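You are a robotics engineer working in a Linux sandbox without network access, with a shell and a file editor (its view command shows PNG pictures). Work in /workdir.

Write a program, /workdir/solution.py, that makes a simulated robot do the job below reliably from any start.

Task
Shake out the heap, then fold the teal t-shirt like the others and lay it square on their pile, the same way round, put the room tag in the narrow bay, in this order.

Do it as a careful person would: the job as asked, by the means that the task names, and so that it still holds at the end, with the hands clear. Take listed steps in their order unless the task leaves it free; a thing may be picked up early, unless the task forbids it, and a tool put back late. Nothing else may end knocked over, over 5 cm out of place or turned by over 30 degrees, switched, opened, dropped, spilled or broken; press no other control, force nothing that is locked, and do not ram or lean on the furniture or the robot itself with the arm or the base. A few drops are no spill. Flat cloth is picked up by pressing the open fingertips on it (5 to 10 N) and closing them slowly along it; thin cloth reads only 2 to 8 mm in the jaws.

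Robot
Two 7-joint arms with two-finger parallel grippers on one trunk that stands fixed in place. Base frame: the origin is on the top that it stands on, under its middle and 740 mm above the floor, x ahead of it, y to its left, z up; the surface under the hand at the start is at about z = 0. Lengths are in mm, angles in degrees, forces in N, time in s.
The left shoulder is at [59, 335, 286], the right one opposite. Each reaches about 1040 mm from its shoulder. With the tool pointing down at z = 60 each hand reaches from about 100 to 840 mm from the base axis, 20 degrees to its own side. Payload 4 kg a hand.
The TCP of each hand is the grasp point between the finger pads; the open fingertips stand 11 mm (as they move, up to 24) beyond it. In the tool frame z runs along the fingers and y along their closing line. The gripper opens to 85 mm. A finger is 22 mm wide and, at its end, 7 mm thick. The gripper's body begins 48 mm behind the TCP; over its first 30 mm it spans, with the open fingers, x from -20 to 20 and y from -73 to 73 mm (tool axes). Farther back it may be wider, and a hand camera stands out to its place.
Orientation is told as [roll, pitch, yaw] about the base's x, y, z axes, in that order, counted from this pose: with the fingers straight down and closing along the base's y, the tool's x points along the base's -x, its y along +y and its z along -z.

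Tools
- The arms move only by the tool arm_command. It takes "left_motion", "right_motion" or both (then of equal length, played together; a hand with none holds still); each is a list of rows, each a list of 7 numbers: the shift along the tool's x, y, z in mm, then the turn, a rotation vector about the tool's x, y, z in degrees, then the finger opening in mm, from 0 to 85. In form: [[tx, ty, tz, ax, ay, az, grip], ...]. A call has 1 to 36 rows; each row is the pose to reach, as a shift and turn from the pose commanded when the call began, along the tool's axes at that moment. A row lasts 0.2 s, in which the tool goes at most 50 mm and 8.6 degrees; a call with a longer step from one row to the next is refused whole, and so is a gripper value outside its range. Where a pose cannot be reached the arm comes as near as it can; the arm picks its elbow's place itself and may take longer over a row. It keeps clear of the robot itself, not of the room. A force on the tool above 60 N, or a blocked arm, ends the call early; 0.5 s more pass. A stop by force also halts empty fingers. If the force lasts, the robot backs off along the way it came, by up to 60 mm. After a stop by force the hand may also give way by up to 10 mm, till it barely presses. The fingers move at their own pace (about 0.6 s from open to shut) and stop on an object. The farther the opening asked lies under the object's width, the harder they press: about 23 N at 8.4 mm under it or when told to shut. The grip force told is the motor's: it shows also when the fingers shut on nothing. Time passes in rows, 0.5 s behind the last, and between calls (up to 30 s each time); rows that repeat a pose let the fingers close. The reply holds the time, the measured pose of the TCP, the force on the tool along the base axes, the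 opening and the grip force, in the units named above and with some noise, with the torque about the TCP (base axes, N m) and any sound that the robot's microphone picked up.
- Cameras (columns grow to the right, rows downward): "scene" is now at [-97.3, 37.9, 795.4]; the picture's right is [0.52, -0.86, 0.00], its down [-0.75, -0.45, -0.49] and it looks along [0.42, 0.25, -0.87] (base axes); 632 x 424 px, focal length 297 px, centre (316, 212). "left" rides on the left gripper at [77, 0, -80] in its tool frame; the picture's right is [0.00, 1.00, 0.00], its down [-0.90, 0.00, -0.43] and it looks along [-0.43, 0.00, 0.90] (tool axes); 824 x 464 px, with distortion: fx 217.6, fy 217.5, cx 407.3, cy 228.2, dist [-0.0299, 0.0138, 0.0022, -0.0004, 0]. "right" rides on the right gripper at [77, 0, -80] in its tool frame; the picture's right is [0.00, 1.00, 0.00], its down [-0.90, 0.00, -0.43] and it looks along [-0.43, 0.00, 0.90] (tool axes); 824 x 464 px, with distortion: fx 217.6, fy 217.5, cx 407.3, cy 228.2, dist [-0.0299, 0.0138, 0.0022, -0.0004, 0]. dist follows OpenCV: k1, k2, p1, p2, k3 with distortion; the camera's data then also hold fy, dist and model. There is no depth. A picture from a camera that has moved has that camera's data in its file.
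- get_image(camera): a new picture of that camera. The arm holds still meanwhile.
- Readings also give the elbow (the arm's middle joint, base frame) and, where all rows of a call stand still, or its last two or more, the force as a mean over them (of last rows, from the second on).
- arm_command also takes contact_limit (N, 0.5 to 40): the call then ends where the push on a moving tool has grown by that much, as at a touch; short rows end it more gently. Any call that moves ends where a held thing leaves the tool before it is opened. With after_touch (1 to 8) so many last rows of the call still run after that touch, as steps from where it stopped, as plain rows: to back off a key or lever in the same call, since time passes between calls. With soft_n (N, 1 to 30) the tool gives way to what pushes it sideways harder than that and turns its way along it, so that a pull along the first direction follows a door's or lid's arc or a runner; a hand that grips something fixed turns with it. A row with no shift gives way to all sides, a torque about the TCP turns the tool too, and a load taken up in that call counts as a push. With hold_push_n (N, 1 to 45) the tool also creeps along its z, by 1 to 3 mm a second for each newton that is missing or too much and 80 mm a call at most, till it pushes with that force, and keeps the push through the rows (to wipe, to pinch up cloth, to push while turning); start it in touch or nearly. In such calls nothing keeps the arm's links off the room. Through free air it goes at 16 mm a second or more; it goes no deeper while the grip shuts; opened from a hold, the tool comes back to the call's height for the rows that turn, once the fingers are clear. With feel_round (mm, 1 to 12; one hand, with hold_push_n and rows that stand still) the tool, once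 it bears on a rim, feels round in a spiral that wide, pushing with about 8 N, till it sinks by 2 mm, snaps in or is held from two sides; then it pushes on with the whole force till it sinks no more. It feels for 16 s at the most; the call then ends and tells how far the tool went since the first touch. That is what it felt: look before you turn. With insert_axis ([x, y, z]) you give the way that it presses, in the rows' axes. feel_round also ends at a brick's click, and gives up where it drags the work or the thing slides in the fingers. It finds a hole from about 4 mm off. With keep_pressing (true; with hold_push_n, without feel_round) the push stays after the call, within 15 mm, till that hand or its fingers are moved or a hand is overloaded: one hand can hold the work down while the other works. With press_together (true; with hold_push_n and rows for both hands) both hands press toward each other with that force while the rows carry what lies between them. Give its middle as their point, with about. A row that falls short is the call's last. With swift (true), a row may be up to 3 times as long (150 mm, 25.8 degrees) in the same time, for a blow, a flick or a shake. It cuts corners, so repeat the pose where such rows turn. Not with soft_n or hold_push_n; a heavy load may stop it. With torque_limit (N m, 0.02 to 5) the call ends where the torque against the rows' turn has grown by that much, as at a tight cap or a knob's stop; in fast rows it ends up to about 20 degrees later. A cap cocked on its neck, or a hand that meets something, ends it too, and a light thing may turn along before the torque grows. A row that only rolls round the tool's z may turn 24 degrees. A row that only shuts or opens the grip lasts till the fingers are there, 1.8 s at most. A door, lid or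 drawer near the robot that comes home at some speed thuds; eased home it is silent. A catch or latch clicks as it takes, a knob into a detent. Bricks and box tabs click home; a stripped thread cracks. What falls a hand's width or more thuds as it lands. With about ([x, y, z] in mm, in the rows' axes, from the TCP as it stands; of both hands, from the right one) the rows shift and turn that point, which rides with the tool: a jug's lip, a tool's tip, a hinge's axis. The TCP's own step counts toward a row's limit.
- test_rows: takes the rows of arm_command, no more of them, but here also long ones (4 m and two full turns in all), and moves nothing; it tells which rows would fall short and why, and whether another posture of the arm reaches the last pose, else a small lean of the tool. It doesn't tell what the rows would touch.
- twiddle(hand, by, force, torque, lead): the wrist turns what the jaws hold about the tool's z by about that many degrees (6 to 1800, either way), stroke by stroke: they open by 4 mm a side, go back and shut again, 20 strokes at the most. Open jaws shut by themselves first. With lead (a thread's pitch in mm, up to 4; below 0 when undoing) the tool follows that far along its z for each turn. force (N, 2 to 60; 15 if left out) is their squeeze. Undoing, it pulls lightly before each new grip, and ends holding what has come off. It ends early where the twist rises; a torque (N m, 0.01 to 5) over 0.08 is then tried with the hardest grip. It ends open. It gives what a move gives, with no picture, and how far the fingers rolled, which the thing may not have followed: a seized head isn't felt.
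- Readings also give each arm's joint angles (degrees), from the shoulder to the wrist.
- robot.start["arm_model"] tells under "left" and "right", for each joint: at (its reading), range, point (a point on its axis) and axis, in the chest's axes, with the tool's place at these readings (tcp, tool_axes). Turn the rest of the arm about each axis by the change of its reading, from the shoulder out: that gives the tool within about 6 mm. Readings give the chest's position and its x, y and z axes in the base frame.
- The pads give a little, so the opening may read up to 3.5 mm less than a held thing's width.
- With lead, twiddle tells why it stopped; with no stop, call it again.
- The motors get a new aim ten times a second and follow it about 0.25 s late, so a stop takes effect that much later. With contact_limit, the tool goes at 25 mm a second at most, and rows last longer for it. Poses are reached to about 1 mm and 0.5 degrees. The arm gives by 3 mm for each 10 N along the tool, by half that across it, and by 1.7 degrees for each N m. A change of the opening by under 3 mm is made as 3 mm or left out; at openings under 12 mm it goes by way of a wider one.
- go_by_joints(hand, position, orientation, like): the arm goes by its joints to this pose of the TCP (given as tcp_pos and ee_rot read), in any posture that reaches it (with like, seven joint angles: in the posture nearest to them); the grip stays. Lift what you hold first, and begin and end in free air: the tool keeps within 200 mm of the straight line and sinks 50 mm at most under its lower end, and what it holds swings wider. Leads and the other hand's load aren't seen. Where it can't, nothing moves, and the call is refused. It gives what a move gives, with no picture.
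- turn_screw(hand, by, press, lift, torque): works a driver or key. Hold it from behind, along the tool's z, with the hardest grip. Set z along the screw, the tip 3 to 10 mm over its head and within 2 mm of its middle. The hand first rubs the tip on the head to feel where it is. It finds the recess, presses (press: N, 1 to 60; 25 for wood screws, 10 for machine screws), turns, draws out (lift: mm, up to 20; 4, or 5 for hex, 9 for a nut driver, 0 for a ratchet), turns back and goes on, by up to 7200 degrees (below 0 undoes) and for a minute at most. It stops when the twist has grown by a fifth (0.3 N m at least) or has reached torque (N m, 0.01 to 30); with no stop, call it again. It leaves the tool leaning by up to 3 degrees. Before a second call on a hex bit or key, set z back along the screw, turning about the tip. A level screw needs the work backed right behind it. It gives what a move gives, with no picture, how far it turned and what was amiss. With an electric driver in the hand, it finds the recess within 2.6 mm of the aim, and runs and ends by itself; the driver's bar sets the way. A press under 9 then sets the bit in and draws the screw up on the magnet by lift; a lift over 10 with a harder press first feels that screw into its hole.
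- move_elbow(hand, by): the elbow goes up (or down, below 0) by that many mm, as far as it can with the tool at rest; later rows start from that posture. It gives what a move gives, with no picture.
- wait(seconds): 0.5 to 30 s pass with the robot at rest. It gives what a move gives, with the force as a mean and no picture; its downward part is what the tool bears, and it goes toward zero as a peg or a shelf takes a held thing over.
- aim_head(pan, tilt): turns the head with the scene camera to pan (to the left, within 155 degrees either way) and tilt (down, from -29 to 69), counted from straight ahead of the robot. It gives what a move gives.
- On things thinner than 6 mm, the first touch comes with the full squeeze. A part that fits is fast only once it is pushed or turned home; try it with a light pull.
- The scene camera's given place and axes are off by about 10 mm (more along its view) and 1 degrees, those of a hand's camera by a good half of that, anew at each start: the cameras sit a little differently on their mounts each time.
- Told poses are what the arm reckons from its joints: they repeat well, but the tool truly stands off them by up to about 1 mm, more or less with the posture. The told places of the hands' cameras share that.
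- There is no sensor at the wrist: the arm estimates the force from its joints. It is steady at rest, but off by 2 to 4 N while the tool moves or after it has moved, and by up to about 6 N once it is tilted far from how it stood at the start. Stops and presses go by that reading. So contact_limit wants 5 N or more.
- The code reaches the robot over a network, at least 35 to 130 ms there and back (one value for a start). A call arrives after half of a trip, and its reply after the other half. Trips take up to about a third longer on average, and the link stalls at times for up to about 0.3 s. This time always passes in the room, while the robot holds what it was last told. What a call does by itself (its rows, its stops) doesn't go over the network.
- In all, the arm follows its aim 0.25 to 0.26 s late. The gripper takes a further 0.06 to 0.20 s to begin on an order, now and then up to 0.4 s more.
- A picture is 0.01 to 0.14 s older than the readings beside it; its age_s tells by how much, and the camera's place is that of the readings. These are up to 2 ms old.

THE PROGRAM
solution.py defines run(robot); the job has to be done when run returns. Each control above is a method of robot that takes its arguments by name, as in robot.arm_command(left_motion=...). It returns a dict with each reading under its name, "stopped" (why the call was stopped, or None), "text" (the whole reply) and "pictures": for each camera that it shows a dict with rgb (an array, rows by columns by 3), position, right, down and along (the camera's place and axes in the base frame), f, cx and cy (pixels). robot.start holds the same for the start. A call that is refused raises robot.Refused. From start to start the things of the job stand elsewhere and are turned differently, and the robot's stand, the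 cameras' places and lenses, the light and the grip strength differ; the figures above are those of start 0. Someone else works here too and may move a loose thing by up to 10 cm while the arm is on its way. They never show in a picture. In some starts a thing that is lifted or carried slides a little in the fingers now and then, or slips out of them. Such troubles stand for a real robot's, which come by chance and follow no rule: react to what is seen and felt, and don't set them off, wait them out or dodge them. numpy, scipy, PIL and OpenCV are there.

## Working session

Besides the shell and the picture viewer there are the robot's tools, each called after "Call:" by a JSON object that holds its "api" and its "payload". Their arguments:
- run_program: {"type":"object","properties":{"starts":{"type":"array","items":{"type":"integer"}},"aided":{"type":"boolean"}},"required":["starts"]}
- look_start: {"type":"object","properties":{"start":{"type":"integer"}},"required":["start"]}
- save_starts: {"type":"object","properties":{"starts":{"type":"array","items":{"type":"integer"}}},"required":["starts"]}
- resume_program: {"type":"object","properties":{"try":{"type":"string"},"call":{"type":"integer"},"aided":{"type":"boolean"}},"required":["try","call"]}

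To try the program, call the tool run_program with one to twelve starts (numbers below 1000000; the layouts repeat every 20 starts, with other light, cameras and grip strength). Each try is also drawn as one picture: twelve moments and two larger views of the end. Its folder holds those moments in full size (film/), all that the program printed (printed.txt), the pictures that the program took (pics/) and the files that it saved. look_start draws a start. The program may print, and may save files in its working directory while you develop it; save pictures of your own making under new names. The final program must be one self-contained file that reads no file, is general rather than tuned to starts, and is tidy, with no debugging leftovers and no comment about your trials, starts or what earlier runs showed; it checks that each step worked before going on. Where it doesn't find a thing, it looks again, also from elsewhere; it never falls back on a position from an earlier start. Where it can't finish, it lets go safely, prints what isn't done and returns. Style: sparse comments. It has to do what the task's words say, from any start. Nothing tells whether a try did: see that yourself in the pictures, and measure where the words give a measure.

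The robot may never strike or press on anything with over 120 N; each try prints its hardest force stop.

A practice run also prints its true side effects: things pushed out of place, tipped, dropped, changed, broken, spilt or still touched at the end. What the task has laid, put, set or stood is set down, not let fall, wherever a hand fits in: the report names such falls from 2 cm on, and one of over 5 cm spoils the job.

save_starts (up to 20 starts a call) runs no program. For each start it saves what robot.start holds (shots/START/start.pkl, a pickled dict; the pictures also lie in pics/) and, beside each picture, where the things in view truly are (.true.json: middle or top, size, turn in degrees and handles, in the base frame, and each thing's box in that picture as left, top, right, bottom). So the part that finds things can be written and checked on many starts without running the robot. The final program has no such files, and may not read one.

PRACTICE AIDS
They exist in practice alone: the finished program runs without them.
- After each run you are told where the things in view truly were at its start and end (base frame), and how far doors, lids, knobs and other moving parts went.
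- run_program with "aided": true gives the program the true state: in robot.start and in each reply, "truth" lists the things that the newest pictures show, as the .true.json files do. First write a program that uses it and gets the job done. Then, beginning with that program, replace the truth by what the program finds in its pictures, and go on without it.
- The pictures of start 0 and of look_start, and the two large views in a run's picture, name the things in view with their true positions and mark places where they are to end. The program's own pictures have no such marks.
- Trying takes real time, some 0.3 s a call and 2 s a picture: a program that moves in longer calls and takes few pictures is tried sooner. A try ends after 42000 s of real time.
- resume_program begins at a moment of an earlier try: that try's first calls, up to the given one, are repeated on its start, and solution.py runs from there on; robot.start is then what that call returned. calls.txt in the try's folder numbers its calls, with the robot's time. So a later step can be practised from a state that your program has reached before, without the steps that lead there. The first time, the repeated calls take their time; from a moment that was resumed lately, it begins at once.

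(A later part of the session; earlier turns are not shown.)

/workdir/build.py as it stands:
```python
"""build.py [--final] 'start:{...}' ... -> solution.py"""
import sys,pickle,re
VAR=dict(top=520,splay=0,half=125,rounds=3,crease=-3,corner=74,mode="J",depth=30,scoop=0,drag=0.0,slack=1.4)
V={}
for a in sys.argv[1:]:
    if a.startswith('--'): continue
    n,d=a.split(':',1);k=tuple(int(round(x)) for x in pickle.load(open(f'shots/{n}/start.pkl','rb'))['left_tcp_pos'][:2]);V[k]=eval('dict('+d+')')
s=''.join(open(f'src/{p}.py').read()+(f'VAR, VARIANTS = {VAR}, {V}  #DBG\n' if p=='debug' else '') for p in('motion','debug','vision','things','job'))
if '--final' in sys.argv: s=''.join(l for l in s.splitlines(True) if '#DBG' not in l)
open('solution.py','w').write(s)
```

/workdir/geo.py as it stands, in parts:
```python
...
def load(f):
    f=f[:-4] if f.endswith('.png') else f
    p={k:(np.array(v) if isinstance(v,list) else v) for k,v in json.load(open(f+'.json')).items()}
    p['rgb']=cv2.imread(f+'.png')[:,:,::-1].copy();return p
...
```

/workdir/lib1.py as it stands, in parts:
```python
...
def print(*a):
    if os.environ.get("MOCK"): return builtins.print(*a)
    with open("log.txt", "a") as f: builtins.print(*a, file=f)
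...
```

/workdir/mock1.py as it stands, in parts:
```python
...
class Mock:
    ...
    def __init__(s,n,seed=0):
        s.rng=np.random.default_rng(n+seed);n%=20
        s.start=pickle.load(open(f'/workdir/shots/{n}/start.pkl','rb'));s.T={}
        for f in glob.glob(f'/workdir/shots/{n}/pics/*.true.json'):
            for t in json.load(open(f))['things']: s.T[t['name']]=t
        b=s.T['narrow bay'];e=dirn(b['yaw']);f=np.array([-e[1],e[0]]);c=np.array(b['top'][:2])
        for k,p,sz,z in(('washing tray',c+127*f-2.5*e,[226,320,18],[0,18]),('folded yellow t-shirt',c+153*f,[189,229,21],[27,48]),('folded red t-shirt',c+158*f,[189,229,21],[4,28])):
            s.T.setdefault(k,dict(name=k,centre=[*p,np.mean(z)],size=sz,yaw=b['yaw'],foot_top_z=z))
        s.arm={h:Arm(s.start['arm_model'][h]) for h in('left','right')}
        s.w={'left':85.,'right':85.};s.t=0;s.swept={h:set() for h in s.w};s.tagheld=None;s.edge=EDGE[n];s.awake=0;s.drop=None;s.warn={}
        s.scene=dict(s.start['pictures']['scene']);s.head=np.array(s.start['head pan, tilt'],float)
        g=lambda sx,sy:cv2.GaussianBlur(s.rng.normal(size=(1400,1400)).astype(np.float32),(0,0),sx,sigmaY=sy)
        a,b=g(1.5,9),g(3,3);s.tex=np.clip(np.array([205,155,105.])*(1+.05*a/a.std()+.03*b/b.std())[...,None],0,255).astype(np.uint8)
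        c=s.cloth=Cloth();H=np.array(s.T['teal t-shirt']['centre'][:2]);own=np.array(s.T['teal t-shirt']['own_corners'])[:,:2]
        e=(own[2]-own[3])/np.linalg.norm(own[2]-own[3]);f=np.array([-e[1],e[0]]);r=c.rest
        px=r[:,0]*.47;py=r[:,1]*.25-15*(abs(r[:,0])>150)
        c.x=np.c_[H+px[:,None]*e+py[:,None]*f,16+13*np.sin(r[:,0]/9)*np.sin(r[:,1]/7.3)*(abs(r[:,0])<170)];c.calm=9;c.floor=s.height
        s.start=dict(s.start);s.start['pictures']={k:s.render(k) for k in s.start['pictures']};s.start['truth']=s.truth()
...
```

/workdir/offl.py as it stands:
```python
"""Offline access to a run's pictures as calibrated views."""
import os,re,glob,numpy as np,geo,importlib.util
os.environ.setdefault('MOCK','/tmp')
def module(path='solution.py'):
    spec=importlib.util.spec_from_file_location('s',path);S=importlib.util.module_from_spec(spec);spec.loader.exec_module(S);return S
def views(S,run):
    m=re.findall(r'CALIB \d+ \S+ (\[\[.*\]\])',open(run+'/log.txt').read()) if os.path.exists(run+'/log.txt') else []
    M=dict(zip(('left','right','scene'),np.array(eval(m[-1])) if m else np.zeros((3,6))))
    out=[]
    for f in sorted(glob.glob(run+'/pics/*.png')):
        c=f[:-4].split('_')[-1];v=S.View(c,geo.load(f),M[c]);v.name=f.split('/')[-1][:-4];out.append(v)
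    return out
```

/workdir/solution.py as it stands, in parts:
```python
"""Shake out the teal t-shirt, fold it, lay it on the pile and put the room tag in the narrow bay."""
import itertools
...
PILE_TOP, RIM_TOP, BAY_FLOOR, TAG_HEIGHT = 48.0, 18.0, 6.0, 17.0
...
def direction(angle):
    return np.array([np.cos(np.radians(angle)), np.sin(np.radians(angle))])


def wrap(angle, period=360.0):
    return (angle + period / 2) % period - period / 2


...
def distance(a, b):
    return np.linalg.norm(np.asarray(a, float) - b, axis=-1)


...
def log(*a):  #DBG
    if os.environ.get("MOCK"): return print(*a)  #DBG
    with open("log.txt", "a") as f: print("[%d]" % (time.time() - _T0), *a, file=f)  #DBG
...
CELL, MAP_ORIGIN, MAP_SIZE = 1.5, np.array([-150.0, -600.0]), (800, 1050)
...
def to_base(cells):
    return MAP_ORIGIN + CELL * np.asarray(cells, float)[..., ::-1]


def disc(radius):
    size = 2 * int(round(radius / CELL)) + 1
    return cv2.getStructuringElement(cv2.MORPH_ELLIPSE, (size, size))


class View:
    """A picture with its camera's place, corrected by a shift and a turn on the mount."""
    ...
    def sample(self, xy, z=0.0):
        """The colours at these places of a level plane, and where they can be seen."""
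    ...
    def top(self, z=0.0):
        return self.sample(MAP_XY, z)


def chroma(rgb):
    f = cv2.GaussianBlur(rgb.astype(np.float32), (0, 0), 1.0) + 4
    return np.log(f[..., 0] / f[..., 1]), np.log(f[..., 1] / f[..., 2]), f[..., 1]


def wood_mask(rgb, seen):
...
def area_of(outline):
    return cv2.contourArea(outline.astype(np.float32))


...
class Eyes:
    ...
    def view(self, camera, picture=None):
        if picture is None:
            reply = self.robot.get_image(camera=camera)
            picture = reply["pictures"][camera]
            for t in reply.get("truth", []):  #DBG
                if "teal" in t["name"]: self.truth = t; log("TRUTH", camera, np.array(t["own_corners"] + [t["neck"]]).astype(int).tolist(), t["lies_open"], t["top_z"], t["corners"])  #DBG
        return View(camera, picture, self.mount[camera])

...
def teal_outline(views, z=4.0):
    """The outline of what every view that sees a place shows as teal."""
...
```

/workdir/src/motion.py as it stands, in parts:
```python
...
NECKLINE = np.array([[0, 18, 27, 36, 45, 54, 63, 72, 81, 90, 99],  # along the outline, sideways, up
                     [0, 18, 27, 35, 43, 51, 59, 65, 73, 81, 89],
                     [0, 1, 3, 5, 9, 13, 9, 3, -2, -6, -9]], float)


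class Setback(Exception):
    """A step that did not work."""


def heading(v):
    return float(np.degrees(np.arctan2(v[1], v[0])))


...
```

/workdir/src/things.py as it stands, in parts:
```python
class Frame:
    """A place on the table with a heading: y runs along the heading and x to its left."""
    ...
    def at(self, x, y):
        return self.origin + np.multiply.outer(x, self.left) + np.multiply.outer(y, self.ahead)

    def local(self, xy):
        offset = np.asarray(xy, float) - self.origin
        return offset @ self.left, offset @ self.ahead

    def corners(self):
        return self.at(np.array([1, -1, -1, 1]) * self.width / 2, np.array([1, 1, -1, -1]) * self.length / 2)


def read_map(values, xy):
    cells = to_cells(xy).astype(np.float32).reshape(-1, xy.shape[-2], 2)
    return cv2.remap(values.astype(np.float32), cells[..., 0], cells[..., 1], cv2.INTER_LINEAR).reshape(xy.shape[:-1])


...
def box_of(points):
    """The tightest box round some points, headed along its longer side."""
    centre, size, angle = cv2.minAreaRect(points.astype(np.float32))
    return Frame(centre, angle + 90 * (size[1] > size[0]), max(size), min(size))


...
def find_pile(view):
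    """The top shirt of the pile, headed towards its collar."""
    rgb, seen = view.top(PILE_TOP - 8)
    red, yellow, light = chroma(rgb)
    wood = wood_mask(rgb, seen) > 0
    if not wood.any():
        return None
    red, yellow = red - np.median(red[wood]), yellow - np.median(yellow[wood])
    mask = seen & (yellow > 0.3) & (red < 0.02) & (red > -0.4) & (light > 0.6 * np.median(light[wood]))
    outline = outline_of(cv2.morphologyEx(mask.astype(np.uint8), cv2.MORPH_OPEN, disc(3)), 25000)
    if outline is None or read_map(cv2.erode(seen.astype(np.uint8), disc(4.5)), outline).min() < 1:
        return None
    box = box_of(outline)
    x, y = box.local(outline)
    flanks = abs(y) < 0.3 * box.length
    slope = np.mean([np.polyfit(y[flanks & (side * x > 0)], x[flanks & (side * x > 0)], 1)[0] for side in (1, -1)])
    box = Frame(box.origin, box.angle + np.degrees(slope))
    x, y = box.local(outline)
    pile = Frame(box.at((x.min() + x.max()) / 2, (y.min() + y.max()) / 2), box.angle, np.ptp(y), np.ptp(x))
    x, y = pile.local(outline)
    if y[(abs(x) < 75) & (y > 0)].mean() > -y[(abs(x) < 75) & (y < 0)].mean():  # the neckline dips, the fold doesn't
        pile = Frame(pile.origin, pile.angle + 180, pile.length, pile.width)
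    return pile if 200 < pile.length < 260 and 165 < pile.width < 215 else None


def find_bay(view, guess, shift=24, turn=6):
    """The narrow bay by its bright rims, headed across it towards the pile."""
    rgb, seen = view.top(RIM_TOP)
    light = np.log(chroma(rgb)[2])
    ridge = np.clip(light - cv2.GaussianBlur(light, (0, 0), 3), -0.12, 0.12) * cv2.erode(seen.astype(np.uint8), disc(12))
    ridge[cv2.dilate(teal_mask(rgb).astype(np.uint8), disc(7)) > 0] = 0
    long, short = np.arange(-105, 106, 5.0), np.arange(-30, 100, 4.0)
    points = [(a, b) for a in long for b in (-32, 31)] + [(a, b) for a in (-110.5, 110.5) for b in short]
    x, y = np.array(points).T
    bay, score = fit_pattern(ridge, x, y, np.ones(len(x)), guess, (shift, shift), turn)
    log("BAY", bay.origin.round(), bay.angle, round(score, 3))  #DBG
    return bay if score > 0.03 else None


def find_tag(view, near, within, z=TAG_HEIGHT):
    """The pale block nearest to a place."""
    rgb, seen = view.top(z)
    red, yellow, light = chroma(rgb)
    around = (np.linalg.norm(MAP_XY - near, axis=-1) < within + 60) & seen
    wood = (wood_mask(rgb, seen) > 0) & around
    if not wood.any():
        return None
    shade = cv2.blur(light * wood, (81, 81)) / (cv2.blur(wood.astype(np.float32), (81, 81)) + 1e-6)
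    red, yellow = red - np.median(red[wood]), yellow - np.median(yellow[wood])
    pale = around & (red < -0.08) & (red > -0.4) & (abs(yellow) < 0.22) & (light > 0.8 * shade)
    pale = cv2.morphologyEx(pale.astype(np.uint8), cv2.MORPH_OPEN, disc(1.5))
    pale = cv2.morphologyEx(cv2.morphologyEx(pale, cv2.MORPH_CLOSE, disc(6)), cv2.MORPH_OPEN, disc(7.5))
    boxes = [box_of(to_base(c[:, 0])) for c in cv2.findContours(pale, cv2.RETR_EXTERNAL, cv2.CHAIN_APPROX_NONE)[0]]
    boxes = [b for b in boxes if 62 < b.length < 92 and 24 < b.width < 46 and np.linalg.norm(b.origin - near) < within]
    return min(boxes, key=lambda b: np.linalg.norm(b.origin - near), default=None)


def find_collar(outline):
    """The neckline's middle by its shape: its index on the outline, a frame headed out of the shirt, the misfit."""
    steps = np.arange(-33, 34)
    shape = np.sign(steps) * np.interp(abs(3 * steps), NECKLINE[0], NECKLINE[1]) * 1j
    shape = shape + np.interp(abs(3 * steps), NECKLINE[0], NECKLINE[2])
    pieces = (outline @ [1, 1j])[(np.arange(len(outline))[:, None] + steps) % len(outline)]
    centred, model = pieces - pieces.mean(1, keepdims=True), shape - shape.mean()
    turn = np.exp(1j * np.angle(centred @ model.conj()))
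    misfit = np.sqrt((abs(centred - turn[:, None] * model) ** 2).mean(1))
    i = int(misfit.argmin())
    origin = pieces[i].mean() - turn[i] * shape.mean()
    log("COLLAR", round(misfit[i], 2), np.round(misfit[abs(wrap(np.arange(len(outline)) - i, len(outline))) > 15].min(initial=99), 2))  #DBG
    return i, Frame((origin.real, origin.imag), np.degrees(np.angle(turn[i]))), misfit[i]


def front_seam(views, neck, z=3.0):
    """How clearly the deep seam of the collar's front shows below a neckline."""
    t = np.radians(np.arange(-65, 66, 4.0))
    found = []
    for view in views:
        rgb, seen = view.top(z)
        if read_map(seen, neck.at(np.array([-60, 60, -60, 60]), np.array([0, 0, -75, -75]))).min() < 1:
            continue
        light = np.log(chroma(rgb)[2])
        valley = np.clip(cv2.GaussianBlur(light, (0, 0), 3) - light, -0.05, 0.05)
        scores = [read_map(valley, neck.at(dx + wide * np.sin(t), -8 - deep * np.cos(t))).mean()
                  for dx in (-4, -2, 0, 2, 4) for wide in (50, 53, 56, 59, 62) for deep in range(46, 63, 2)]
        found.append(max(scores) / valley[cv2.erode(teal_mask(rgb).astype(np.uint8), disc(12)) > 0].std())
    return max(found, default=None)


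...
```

View /workdir/view/a.png

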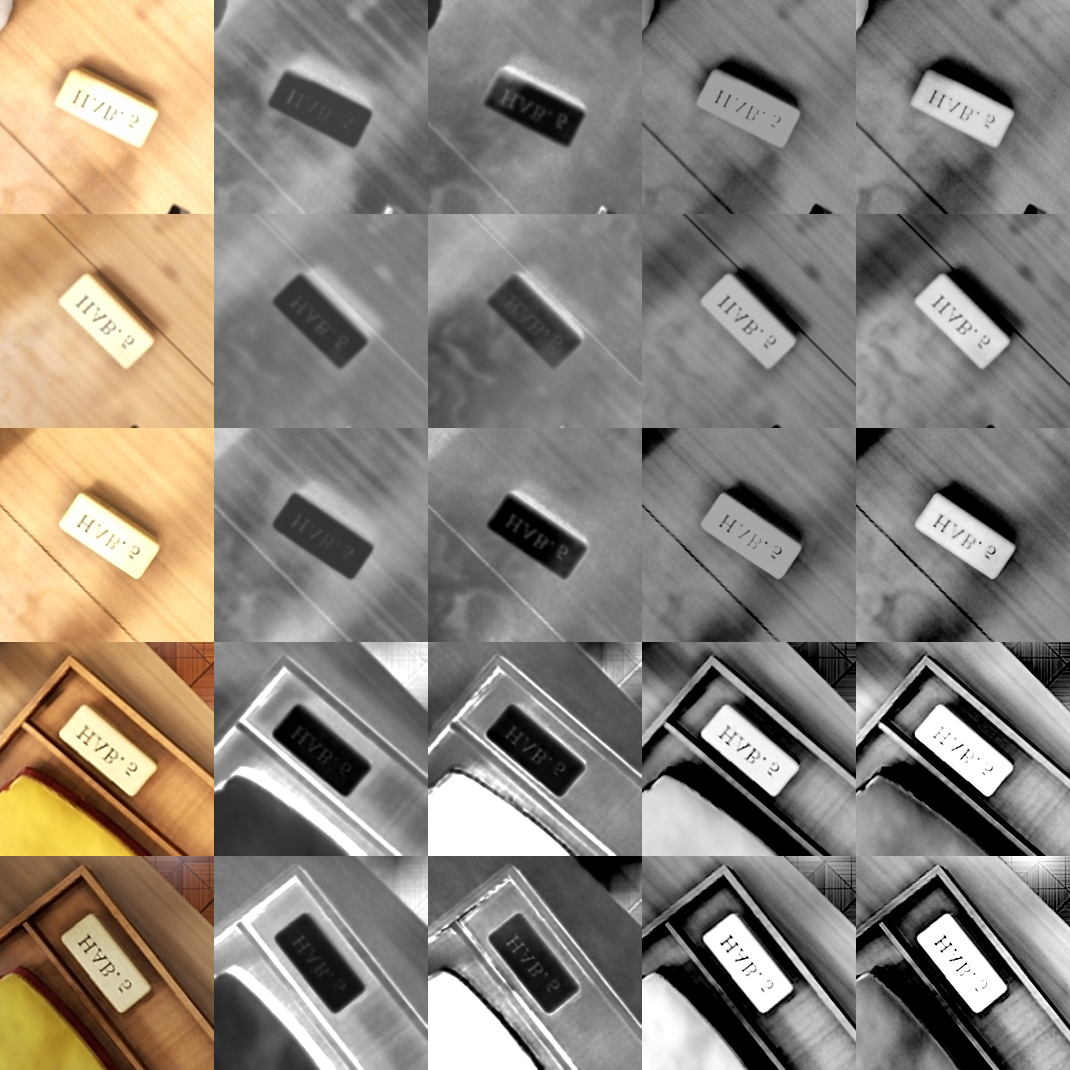

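```bash
cd /workdir && python - <<'E'
s=open('src/things.py').read()
a=s.index('def find_tag(');b=s.index('def find_collar(')
s=s[:a]+'''def find_tag(view, near, within, z=TAG_HEIGHT):
    """The cream patch near a place that is most like the tag in size and shape."""
    rgb, seen = view.top(z)
    red, yellow, light = chroma(rgb)
    wood = wood_mask(rgb, seen) > 0
    if not wood.any():
        return None
    red, blue = red - np.median(red[wood]), np.log(light) - yellow
    pale = (blue - np.median(blue[wood]) - 2 * red) * (seen & (red > -0.4))
    pale = cv2.morphologyEx(cv2.morphologyEx(pale, cv2.MORPH_CLOSE, disc(3)), cv2.MORPH_OPEN, disc(4.5))
    found = []
    for level in np.arange(0.15, 1.4, 0.1):
        for contour in cv2.findContours((pale > level).astype(np.uint8), cv2.RETR_LIST, cv2.CHAIN_APPROX_NONE)[0]:
            area = cv2.contourArea(contour) * CELL ** 2
            if 1400 < area < 3800:
                box = box_of(to_base(contour[:, 0]))
                inside = box.at(np.array([0, 0, 0, -9, 9]), np.array([-25, 0, 25, 0, 0]))
                misfit = abs(box.length - 74) + abs(box.width - 31) + 80 * (1 - area / box.length / box.width)
                cream = read_map(red, inside).mean() < -0.06 and read_map(pale, inside).min() > level
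                if misfit < 30 and cream and distance(box.origin, near) < within:
                    found.append((misfit, box))
    return min(found, key=lambda f: f[0])[1] if found else None


'''+s[b:]
a=s.index("    x, y = pile.local(outline)\n    if y[");b=s.index("    return pile if 200")
s=s[:a]+'''    light = np.log(light)
    seams = np.clip(cv2.GaussianBlur(light, (0, 0), 3) - light, 0, 0.06)
    x, y = np.meshgrid(np.arange(-45, 46, 2.0), np.arange(52, 100, 2.0))
    ends = [read_map(seams, pile.at(x, end * y)).mean() for end in (1, -1)]
    log("ENDS", np.round(ends, 4))  #DBG
    if ends[1] > ends[0]:
        pile = Frame(pile.origin, pile.angle + 180, pile.length, pile.width)
'''+s[b:]
open('src/things.py','w').write(s)
E
python build.py; cat > t4.py <<'E'
import offl,cv2,numpy as np,glob,pickle,json,time,re
S=offl.module('solution.py');S.log=lambda *a:L.append(a);L=[]
def truth(n):
    T={}
    for f in glob.glob(f'shots/{n}/pics/*.true.json'):
        for t in json.load(open(f))['things']: T[t['name']]=t
    return T
def cmp(f,xy,yaw,per=180):
    if f is None: return None
    return np.round(f.local(xy)).astype(int).tolist(),round(S.wrap(f.angle-yaw,per),1),round(f.length),round(f.width)
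t0=time.time()
for n in range(20):
    st=pickle.load(open(f'shots/{n}/start.pkl','rb'));v=S.View('scene',st['pictures']['scene']);T=truth(n)
    print(n,cmp(S.find_tag(v,np.array([200,-200]),900),T['room tag']['centre'][:2],T['room tag']['yaw']),end=' | ')
print(time.time()-t0)
for r in sorted(glob.glob('runs/00[89]_start*')):
    n=int(r.split('start')[1]);T=truth(n);b=T['narrow bay'];print(r)
    y=T.get('folded yellow t-shirt',dict(centre=b['top'][:2]+153*S.direction(b['yaw']+90),yaw=b['yaw']))
    o=[];o2=[]
    for v in offl.views(S,r):
        p=S.find_pile(v)
        if p: o.append((v.name,*cmp(p,y['centre'][:2],y['yaw']+90,360)[:2],round(max(L[-1][1])/min(L[-1][1]),1)))
        t=S.find_tag(v,np.array([200,-200]),900)
        if t: o2.append((v.name,*cmp(t,T['room tag']['centre'][:2],T['room tag']['yaw'])))
    print('  PILE',str(o).replace("'","").replace('np.float32','').replace('np.float64','').replace(' ',''));print('  TAG',str(o2).replace("'","").replace('np.float64','').replace(' ',''))
E
python t4.py
```

```text
0 ([-1, 13], -0.7, 74, 33) | 1 ([-23, -9], -1.8, 73, 31) | 2 ([-15, -3], -0.0, 73, 31) | 3 ([-13, 5], -1.3, 73, 31) | 4 ([-10, 2], 0.6, 74, 31) | 5 ([23, -9], -1.0, 73, 30) | 6 ([16, -17], -0.3, 73, 31) | 7 ([0, 0], -0.5, 72, 31) | 8 ([-8, -1], -0.3, 74, 32) | 9 ([3, 10], -1.0, 73, 32) | 10 ([-1, 2], 0.7, 74, 32) | 11 ([7, 10], -0.4, 72, 31) | 12 ([1, 0], -0.5, 74, 32) | 13 ([-415, -522], 14.8, 74, 33) | 14 ([9, 5], 0.6, 74, 32) | 15 ([6, 7], -0.4, 73, 32) | 16 ([-22, -18], 0.1, 73, 31) | 17 ([1, -4], 1.8, 72, 31) | 18 ([8, -1], 1.1, 74, 31) | 19 ([-3, 23], -1.5, 73, 31) | 1.682497262954712
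runs/008_start11
  PILE [(000_scene,[3,-1],(1.6),(3.0)),(002_left,[2,0],(1.7),(3.6))]
  TAG [(000_right,[-2,-3],-0.4,69,31),(000_scene,[-2,0],-0.4,72,31),(003_right,[-2,-1],-0.4,73,31),(010_right,[-1,-1],-0.4,74,31),(022_right,[371,-578],18.0,74,31),(045_scene,[-2,0],-0.4,74,32),(049_left,[-238,-190],36.4,65,28),(060_left,[-235,-195],36.4,62,28),(070_left,[-234,-199],36.4,65,28),(095_right,[-1,-1],-0.4,73,30),(096_scene,[-2,0],-0.4,74,32),(101_left,[129,-869],-0.4,75,27),(102_right,[-1,-1],-0.4,73,30)]
runs/008_start12
  PILE [(000_scene,[1,5],(0.5),(1.8)),(002_left,[1,2],(1.2),(4.4)),(089_scene,[2,4],(-0.8),(2.4))]
  TAG [(000_right,[0,0],1.3,74,32),(000_scene,[0,0],0.2,73,31),(003_right,[0,0],-0.0,73,32),(006_right,[2,0],-0.0,73,31),(010_right,[1,0],-0.0,74,32),(022_right,[355,-571],-13.0,71,32),(045_scene,[0,0],0.6,72,31),(060_right,[383,286],52.6,73,35),(088_right,[2,0],0.4,74,31),(089_scene,[0,0],0.2,73,31),(094_right,[1,0],1.0,74,32)]
runs/008_start18
  PILE [(000_scene,[5,0],(1.6),(2.5)),(002_left,[3,0],(1.2),(3.8))]
  TAG [(000_right,[-1,-2],0.1,74,31),(000_scene,[-2,-2],-0.6,74,32),(003_right,[0,-3],0.3,74,31),(010_right,[0,-2],0.5,73,31),(044_scene,[-1,-2],0.4,74,32)]
runs/008_start3
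  PILE [(000_scene,[0,0],(0.8),(2.7)),(002_left,[0,-1],(1.3),(3.2))]
  TAG [(000_right,[58,-210],17.0,66,32),(000_scene,[-2,2],-0.6,73,31),(002_left,[-372,-726],-25.0,75,30),(003_right,[-3,0],0.3,73,32),(010_right,[-1,1],-0.6,73,31),(043_scene,[-2,2],-1.0,73,32)]
runs/008_start4
  PILE [(000_scene,[-1,3],(0.2),(2.7)),(002_left,[-1,0],(0.8),(3.9))]
  TAG [(000_right,[-3,0],0.1,73,31),(000_scene,[-2,1],-0.7,72,31),(003_right,[-2,0],0.1,74,32),(006_right,[-1,-8],1.1,60,31),(010_right,[-1,0],0.1,73,31),(032_right,[478,534],65.3,77,32),(043_scene,[-3,1],-0.7,72,31)]
runs/008_start8
  PILE [(000_scene,[4,2],(0.8),(2.7)),(002_left,[2,0],(2.6),(4.3)),(095_scene,[4,3],(3.2),(2.8))]
  TAG [(000_right,[-1,-2],-0.3,74,32),(000_scene,[-1,-2],-0.3,73,31),(003_right,[-2,-2],-0.3,72,31),(006_right,[-1,-12],-0.3,58,31),(010_right,[0,-2],-0.3,74,31),(045_scene,[-1,-2],-0.3,73,31),(070_right,[498,578],82.6,74,31),(094_right,[0,-3],-0.3,74,31),(095_scene,[-1,-2],-0.3,74,32),(101_right,[-1,-3],-0.3,74,32)]
runs/009_start0
  PILE [(000_scene,[1,0],(1.0),(3.5)),(041_left,[2,6],(0.5),(4.4)),(081_left,[1,4],(1.8),(3.8)),(104_left,[0,0],(0.5),(3.1)),(106_scene,[0,0],(1.1),(4.4))]
  TAG [(000_right,[207,518],37.6,76,25),(000_scene,[-1,-2],-0.5,74,33),(003_right,[0,-2],1.1,74,33),(010_right,[1,-1],-0.5,72,32),(041_left,[2,-2],1.1,73,32),(081_left,[6,-2],-1.4,74,25),(106_scene,[-1,-2],0.3,73,32),(109_left,[0,-1],0.7,73,32),(111_left,[0,0],0.6,72,32),(124_left,[-13,-676],-32.6,75,31)]
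runs/009_start11
  PILE [(000_scene,[3,-1],(1.6),(3.0)),(002_left,[2,0],(1.7),(3.6)),(092_left,[2,3],(2.0),(3.4)),(113_left,[0,1],(1.0),(4.2)),(115_scene,[3,0],(1.6),(3.6))]
  TAG [(000_right,[-2,-2],-0.4,70,32),(000_scene,[-2,0],-0.4,72,31),(003_right,[-1,-1],-0.4,74,32),(010_right,[-1,-1],-0.4,74,31),(037_right,[314,389],-84.5,73,29),(041_left,[-1,-2],-0.4,73,31),(068_left,[-1,-2],-0.4,74,32),(092_left,[0,-2],-0.4,74,31),(115_scene,[-2,0],-0.4,72,31),(118_left,[-2,-1],-0.4,73,31),(120_left,[-2,0],-0.4,72,30)]
runs/009_start13
  PILE [(000_scene,[3,-2],(0.9),(1.0)),(009_left,[1,7],(1.1),(6.1)),(086_left,[9,-1],(3.0),(2.4)),(095_left,[8,-3],(3.7),(2.9)),(096_right,[10,-1],(4.3),(2.7)),(097_scene,[12,0],(2.6),(2.0))]
  TAG [(003_right,[-2,2],0.0,74,32),(009_left,[-383,175],-39.2,76,29),(010_right,[-2,2],0.2,74,31),(037_left,[-444,21],-21.2,73,32),(038_right,[433,540],78.0,73,31),(050_left,[-406,-37],-16.4,72,31),(060_left,[-389,-63],-16.4,68,29),(070_left,[-382,-102],-11.0,68,31),(083_right,[619,45],45.4,75,31),(109_left,[-1,-1],-0.7,73,31),(111_left,[-2,-2],0.2,73,30),(122_left,[-97,-234],2.0,73,30),(124_left,[-97,-234],2.0,73,31)]
runs/009_start2
  PILE [(000_scene,[1,1],(1.2),(2.3)),(002_left,[0,1],(1.9),(3.4)),(041_left,[-2,6],(-8.0),(3.8)),(067_left,[2,6],(2.1),(3.8)),(091_left,[2,5],(2.1),(3.5)),(111_left,[0,2],(1.1),(2.3)),(114_scene,[0,1],(1.3),(2.6))]
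  TAG [(000_scene,[-2,2],-0.3,74,32),(003_right,[-2,0],0.2,74,31),(010_right,[-1,0],-0.0,74,31),(041_left,[-3,0],0.3,74,32),(063_right,[475,669],-81.4,71,29),(067_left,[-3,0],-1.0,73,31),(091_left,[-3,0],0.4,73,31),(111_left,[564,-122],70.0,68,30),(114_scene,[-2,2],-0.3,74,32),(117_left,[-2,2],-0.0,73,31),(119_left,[-2,2],-0.2,73,31),(131_left,[113,-695],31.3,74,31)]
runs/009_start4
  PILE [(000_scene,[-1,3],(0.3),(2.7)),(002_left,[-1,0],(1.0),(4.2)),(114_left,[-1,2],(1.4),(3.5)),(116_scene,[-1,3],(0.2),(2.8))]
  TAG [(000_right,[-2,0],0.1,74,32),(000_scene,[-3,0],-0.3,73,32),(003_right,[-2,0],0.6,74,32),(010_right,[-1,0],0.1,74,31),(035_left,[351,186],59.2,74,33),(040_left,[0,-1],-1.0,74,31),(063_right,[320,362],68.5,70,28),(067_left,[-1,-2],0.7,74,32),(091_left,[0,-2],-0.7,74,31),(116_scene,[-3,0],-0.7,74,33),(120_left,[-1,2],-0.7,72,31),(123_left,[-2,1],0.5,72,32),(135_left,[-286,-691],-7.0,73,32)]
runs/009_start8
  PILE [(000_scene,[3,3],(0.9),(2.7)),(002_left,[3,1],(2.5),(4.4)),(086_left,[2,4],(1.8),(2.8))]
  TAG [(000_right,[-2,-2],-0.3,74,33),(000_scene,[-1,-2],-0.3,73,31),(003_right,[-2,-2],0.4,74,33),(010_right,[0,-2],-0.3,74,31),(060_left,[395,186],73.7,73,35),(070_left,[391,191],74.4,71,30),(071_right,[503,599],82.6,68,30),(100_scene,[-1,-2],0.3,73,32),(103_left,[-1,-1],-0.3,73,31)]
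```

```bash
cd /workdir && python - <<'E'
s=open('src/things.py').read()
a=s.index("                inside = box.at(np.array([0, 0, 0, -9, 9])");b=s.index('def find_collar(')
s=s[:a]+'''                misfit = abs(box.length - 74) + abs(box.width - 31) + 80 * (1 - area / box.length / box.width)
                inner, outer = (Frame(box.origin, box.angle, 74 + grow, 31 + grow).corners() for grow in (-18, 24))
                redder = read_map(red, outer) - read_map(red, inner).mean()
                if misfit < 26 and np.sort(redder)[1] > 0.07 and distance(box.origin, near) < within:
                    found.append((misfit, box))
    steady = [(misfit, box) for misfit, box in found if sum(distance(box.origin, b.origin) < 5 for _, b in found) > 2]
    log("TAGS", [(round(m), b.origin.round().tolist()) for m, b in steady])  #DBG
    return min(steady, key=lambda f: f[0])[1] if steady else None


'''+s[b:]
open('src/things.py','w').write(s)
E
python build.py; python t4.py | grep -v PILE
```

```text
0 ([-1, 13], -0.7, 74, 33) | 1 ([-23, -9], -1.8, 73, 31) | 2 ([-15, -3], -0.0, 73, 31) | 3 ([-13, 5], -1.3, 73, 31) | 4 ([-10, 2], 0.6, 74, 31) | 5 ([23, -9], -1.0, 73, 30) | 6 ([16, -17], -0.3, 73, 31) | 7 ([0, 0], -0.5, 72, 31) | 8 ([-8, -1], -0.3, 74, 32) | 9 ([3, 10], -1.0, 73, 32) | 10 ([-1, 2], 0.7, 74, 32) | 11 ([7, 10], -0.4, 72, 31) | 12 ([1, 0], -0.5, 74, 32) | 13 None | 14 ([9, 5], 0.6, 74, 32) | 15 ([6, 7], -0.4, 73, 32) | 16 ([-22, -18], 0.1, 73, 31) | 17 ([1, -4], 1.8, 72, 31) | 18 ([8, -1], 1.1, 74, 31) | 19 ([-3, 23], -1.5, 73, 31) | 1.5917117595672607
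runs/008_start11
  TAG [(000_right,[-2,-3],-0.4,71,34),(000_scene,[-2,0],-0.4,72,31),(003_right,[-2,-1],-0.4,73,31),(010_right,[-1,-1],-0.4,74,31),(045_scene,[-2,0],-0.4,74,32),(095_right,[-1,-1],-0.4,73,30),(096_scene,[-2,0],-0.4,74,32),(102_right,[-1,-1],-0.4,73,30)]
runs/008_start12
  TAG [(000_right,[0,0],1.3,74,32),(000_scene,[0,0],0.2,73,31),(003_right,[0,0],-0.0,73,32),(006_right,[2,0],-0.0,73,31),(010_right,[1,0],-0.0,74,32),(045_scene,[0,0],0.6,72,31),(088_right,[2,0],0.4,74,31),(089_scene,[0,0],0.2,73,31),(094_right,[1,0],1.0,74,32)]
runs/008_start18
  TAG [(000_right,[-1,-2],0.1,74,31),(000_scene,[-2,-2],-0.6,74,32),(003_right,[0,-3],0.3,74,31),(010_right,[0,-2],0.5,73,31),(044_scene,[-1,-2],0.4,74,32)]
runs/008_start3
  TAG [(000_scene,[-2,2],-0.6,73,31),(003_right,[-3,0],0.3,73,32),(010_right,[-1,1],-0.6,73,31),(043_scene,[-2,2],-1.0,73,32)]
runs/008_start4
  TAG [(000_right,[-3,0],0.1,73,31),(000_scene,[-2,1],-0.7,72,31),(003_right,[-2,0],0.1,74,32),(010_right,[-1,0],0.1,73,31),(043_scene,[-3,1],-0.7,72,31)]
runs/008_start8
  TAG [(000_right,[-1,-2],-0.3,74,32),(000_scene,[-1,-2],-0.3,73,31),(003_right,[-2,-2],-0.3,72,31),(010_right,[0,-2],-0.3,74,31),(045_scene,[-1,-2],-0.3,73,31),(094_right,[0,-3],-0.3,74,31),(095_scene,[-1,-2],-0.3,74,32),(101_right,[-1,-3],-0.3,74,32)]
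runs/009_start0
  TAG [(000_scene,[-1,-2],-0.5,74,33),(003_right,[0,-2],1.1,74,33),(010_right,[1,-1],-0.5,72,32),(041_left,[2,-2],1.1,73,32),(081_left,[6,-2],-1.4,74,25),(106_scene,[-1,-2],0.3,73,32),(109_left,[0,-1],0.7,73,32),(111_left,[0,0],0.6,72,32),(124_left,[-13,-676],-32.6,75,31)]
runs/009_start11
  TAG [(000_right,[-2,-3],-0.4,70,33),(000_scene,[-2,0],-0.4,72,31),(003_right,[-1,-1],-0.4,74,32),(010_right,[-1,-1],-0.4,74,31),(041_left,[-1,-2],-0.4,73,31),(068_left,[-1,-2],-0.4,74,32),(092_left,[0,-2],-0.4,74,31),(115_scene,[-2,0],-0.4,72,31),(118_left,[-2,-1],-0.4,73,31),(120_left,[-2,0],-0.4,72,30)]
runs/009_start13
  TAG [(003_right,[-2,2],0.0,74,32),(010_right,[-2,2],0.2,74,31),(109_left,[-1,-1],-0.7,73,31),(122_left,[-97,-234],2.0,73,30),(124_left,[-97,-234],2.0,73,31)]
runs/009_start2
  TAG [(000_scene,[-2,2],-0.3,74,32),(003_right,[-2,0],0.2,74,31),(010_right,[-1,0],-0.0,74,31),(041_left,[-3,0],0.3,74,32),(067_left,[-3,0],-1.0,73,31),(091_left,[-3,0],0.4,73,31),(114_scene,[-2,2],-0.3,74,32),(117_left,[-2,2],-0.0,73,31),(119_left,[-2,2],-0.2,73,31),(131_left,[113,-695],31.3,74,31)]
runs/009_start4
  TAG [(000_right,[-2,0],0.1,74,32),(000_scene,[-3,0],-0.3,73,32),(003_right,[-2,0],0.6,74,32),(010_right,[-1,0],0.1,74,31),(040_left,[0,-1],-1.0,74,31),(067_left,[-1,-2],0.7,74,32),(091_left,[0,-2],-0.7,74,31),(116_scene,[-3,0],-0.7,74,33),(120_left,[-1,2],-0.7,72,31),(123_left,[-2,1],0.5,72,32),(135_left,[-286,-691],-7.0,73,32)]
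runs/009_start8
  TAG [(000_right,[-2,-2],-0.3,74,33),(000_scene,[-1,-2],-0.3,73,31),(003_right,[-2,-2],0.4,74,33),(010_right,[0,-2],-0.3,74,31),(100_scene,[-1,-2],0.3,73,32),(103_left,[-1,-1],-0.3,73,31)]
```

```bash
cd /workdir && cp -r src exp/src_009 && python - <<'E'
s=open('src/motion.py').read()
s=s.replace('''                     [0, 1, 3, 5, 9, 13, 9, 3, -2, -6, -9]], float)
''','''                     [0, 1, 3, 5, 9, 13, 9, 3, -2, -6, -9]], float)
HEMLINE = np.array([[0, 150, 163, 258], [0, 150, 158, 158], [0, 0, -8, -103]], float)
''')
s=s.replace('''    """A step that did not work."""
''','''    """A step that did not work."""


class Miss(Setback):
    """A grip that caught nothing, and left things as they were."""
''')
open('src/motion.py','w').write(s)

s=open('src/things.py').read()
a=s.index('def find_collar(');b=s.index('def front_seam(')
s=s[:a]+'''def find_edge(outline, edge):
    """The middle of a neckline or hem by its shape: its index on the outline, a frame headed outward, the misfit."""
    steps = np.arange(-(edge[0, -1] // 3), edge[0, -1] // 3 + 1).astype(int)
    shape = np.interp(abs(3 * steps), edge[0], edge[2]) + 1j * np.sign(steps) * np.interp(abs(3 * steps), edge[0], edge[1])
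    pieces = (outline @ [1, 1j])[(np.arange(len(outline))[:, None] + steps) % len(outline)]
    centred, model = pieces - pieces.mean(1, keepdims=True), shape - shape.mean()
    turn = np.exp(1j * np.angle(centred @ model.conj()))
    misfit = np.sqrt((abs(centred - turn[:, None] * model) ** 2).mean(1))
    i = int(misfit.argmin())
    origin = pieces[i].mean() - turn[i] * shape.mean()
    log("COLLAR" if edge is NECKLINE else "HEM", round(misfit[i], 2), np.round(misfit[abs(wrap(np.arange(len(outline)) - i, len(outline))) > 15].min(initial=99), 2))  #DBG
    return i, Frame((origin.real, origin.imag), np.degrees(np.angle(turn[i]))), misfit[i]


'''+s[b:]
open('src/things.py','w').write(s)
E
python build.py; cat > /tmp/t.py <<'E'
import sys; sys.path.insert(0,'/workdir')
import offl,numpy as np,glob,re
S=offl.module('solution.py');S.log=lambda *a:None
for r in sorted(glob.glob('runs/009_start*')):
    V=offl.views(S,r);o=[]
    for a,b in zip(V,V[1:]):
        if a.camera=='left' and b.camera=='right' and int(b.name[:3])==int(a.name[:3])+1 and int(a.name[:3])>12:
            ol=S.teal_outline([a,b])
            if ol is not None: o.append((a.name[:3],round(S.find_edge(ol,S.NECKLINE)[2],1),round(S.find_edge(ol,S.HEMLINE)[2],1),round(S.area_of(ol)/1000)))
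    print(r,str(o).replace('np.float64',''))
E
python /tmp/t.py; grep -h 'TRUTH left' runs/009_start13/log.txt | sed -n '5,7p'
```

```text
runs/009_start0 [('036', (5.7), (1.4), 97), ('062', (2.9), (17.9), 58), ('076', (3.6), (23.2), 47)]
runs/009_start11 [('036', (6.1), (1.6), 99), ('063', (1.4), (16.6), 95), ('087', (6.2), (9.1), 68)]
runs/009_start13 [('037', (1.3), (15.4), 98), ('050', (1.3), (14.5), 136), ('060', (1.3), (23.9), 105), ('070', (1.3), (27.3), 75), ('082', (5.6), (41.3), 38), ('095', (5.1), (35.7), 19)]
runs/009_start2 [('036', (6.0), (2.1), 101), ('062', (6.1), (23.4), 70), ('086', (5.5), (23.6), 77)]
runs/009_start4 [('035', (5.7), (2.5), 106), ('062', (5.2), (22.0), 80), ('087', (5.0), (21.5), 69)]
runs/009_start8 [('035', (1.1), (14.6), 99), ('050', (1.5), (5.5), 133), ('060', (1.6), (22.4), 103), ('070', (1.7), (26.4), 74), ('083', (1.3), (39.7), 40)]
[848] TRUTH left [[596, -35, 6], [328, 15, 2], [282, 258, 8], [270, -146, 8], [157, 87, 2]] 0.66 34.0 [[596.0, -35.0, 6.0], [295.0, 287.0, 9.0], [143.0, 132.0, 13.0], [277.0, -153.0, 6.0]]
[1162] TRUTH left [[346, -277, 6], [126, -57, 2], [334, 151, 11], [540, -37, 2], [516, 140, 2]] 0.9 25.0 [[598.0, -13.0, 7.0], [406.0, 217.0, 3.0], [120.0, -54.0, 10.0], [346.0, -277.0, 6.0]]
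[1372] TRUTH left [[250, -182, 11], [127, -58, 2], [334, 151, 11], [475, 27, 19], [516, 142, 2]] 0.7 35.0 [[297.0, -226.0, 13.0], [563.0, 77.0, 15.0], [389.0, 217.0, 9.0], [123.0, -55.0, 11.0]]
```

```bash
cd /workdir && python - <<'E'
import offl,numpy as np,cv2
S=offl.module('solution.py');S.log=lambda *a:None
V={v.name:v for v in offl.views(S,'runs/009_start13')}
a,b=V['050_left'],V['051_right'];ol=S.teal_outline([a,b])
F=S.Frame((374,-10),45);X,Y=np.meshgrid(np.arange(300,-300,-1.),np.arange(280,-320,-1.));ims=[]
x,y=F.local(ol)
for v in (a,b):
    im,seen=v.sample(F.at(X,Y),4);im=np.ascontiguousarray(im[:,:,::-1]);im[~seen]//=2
    cv2.polylines(im,[np.int32(np.c_[300-x,280-y])],True,(0,0,255));ims.append(im)
cv2.imwrite('view/a.png',np.hstack(ims))
E
```

```text
(no output)
```

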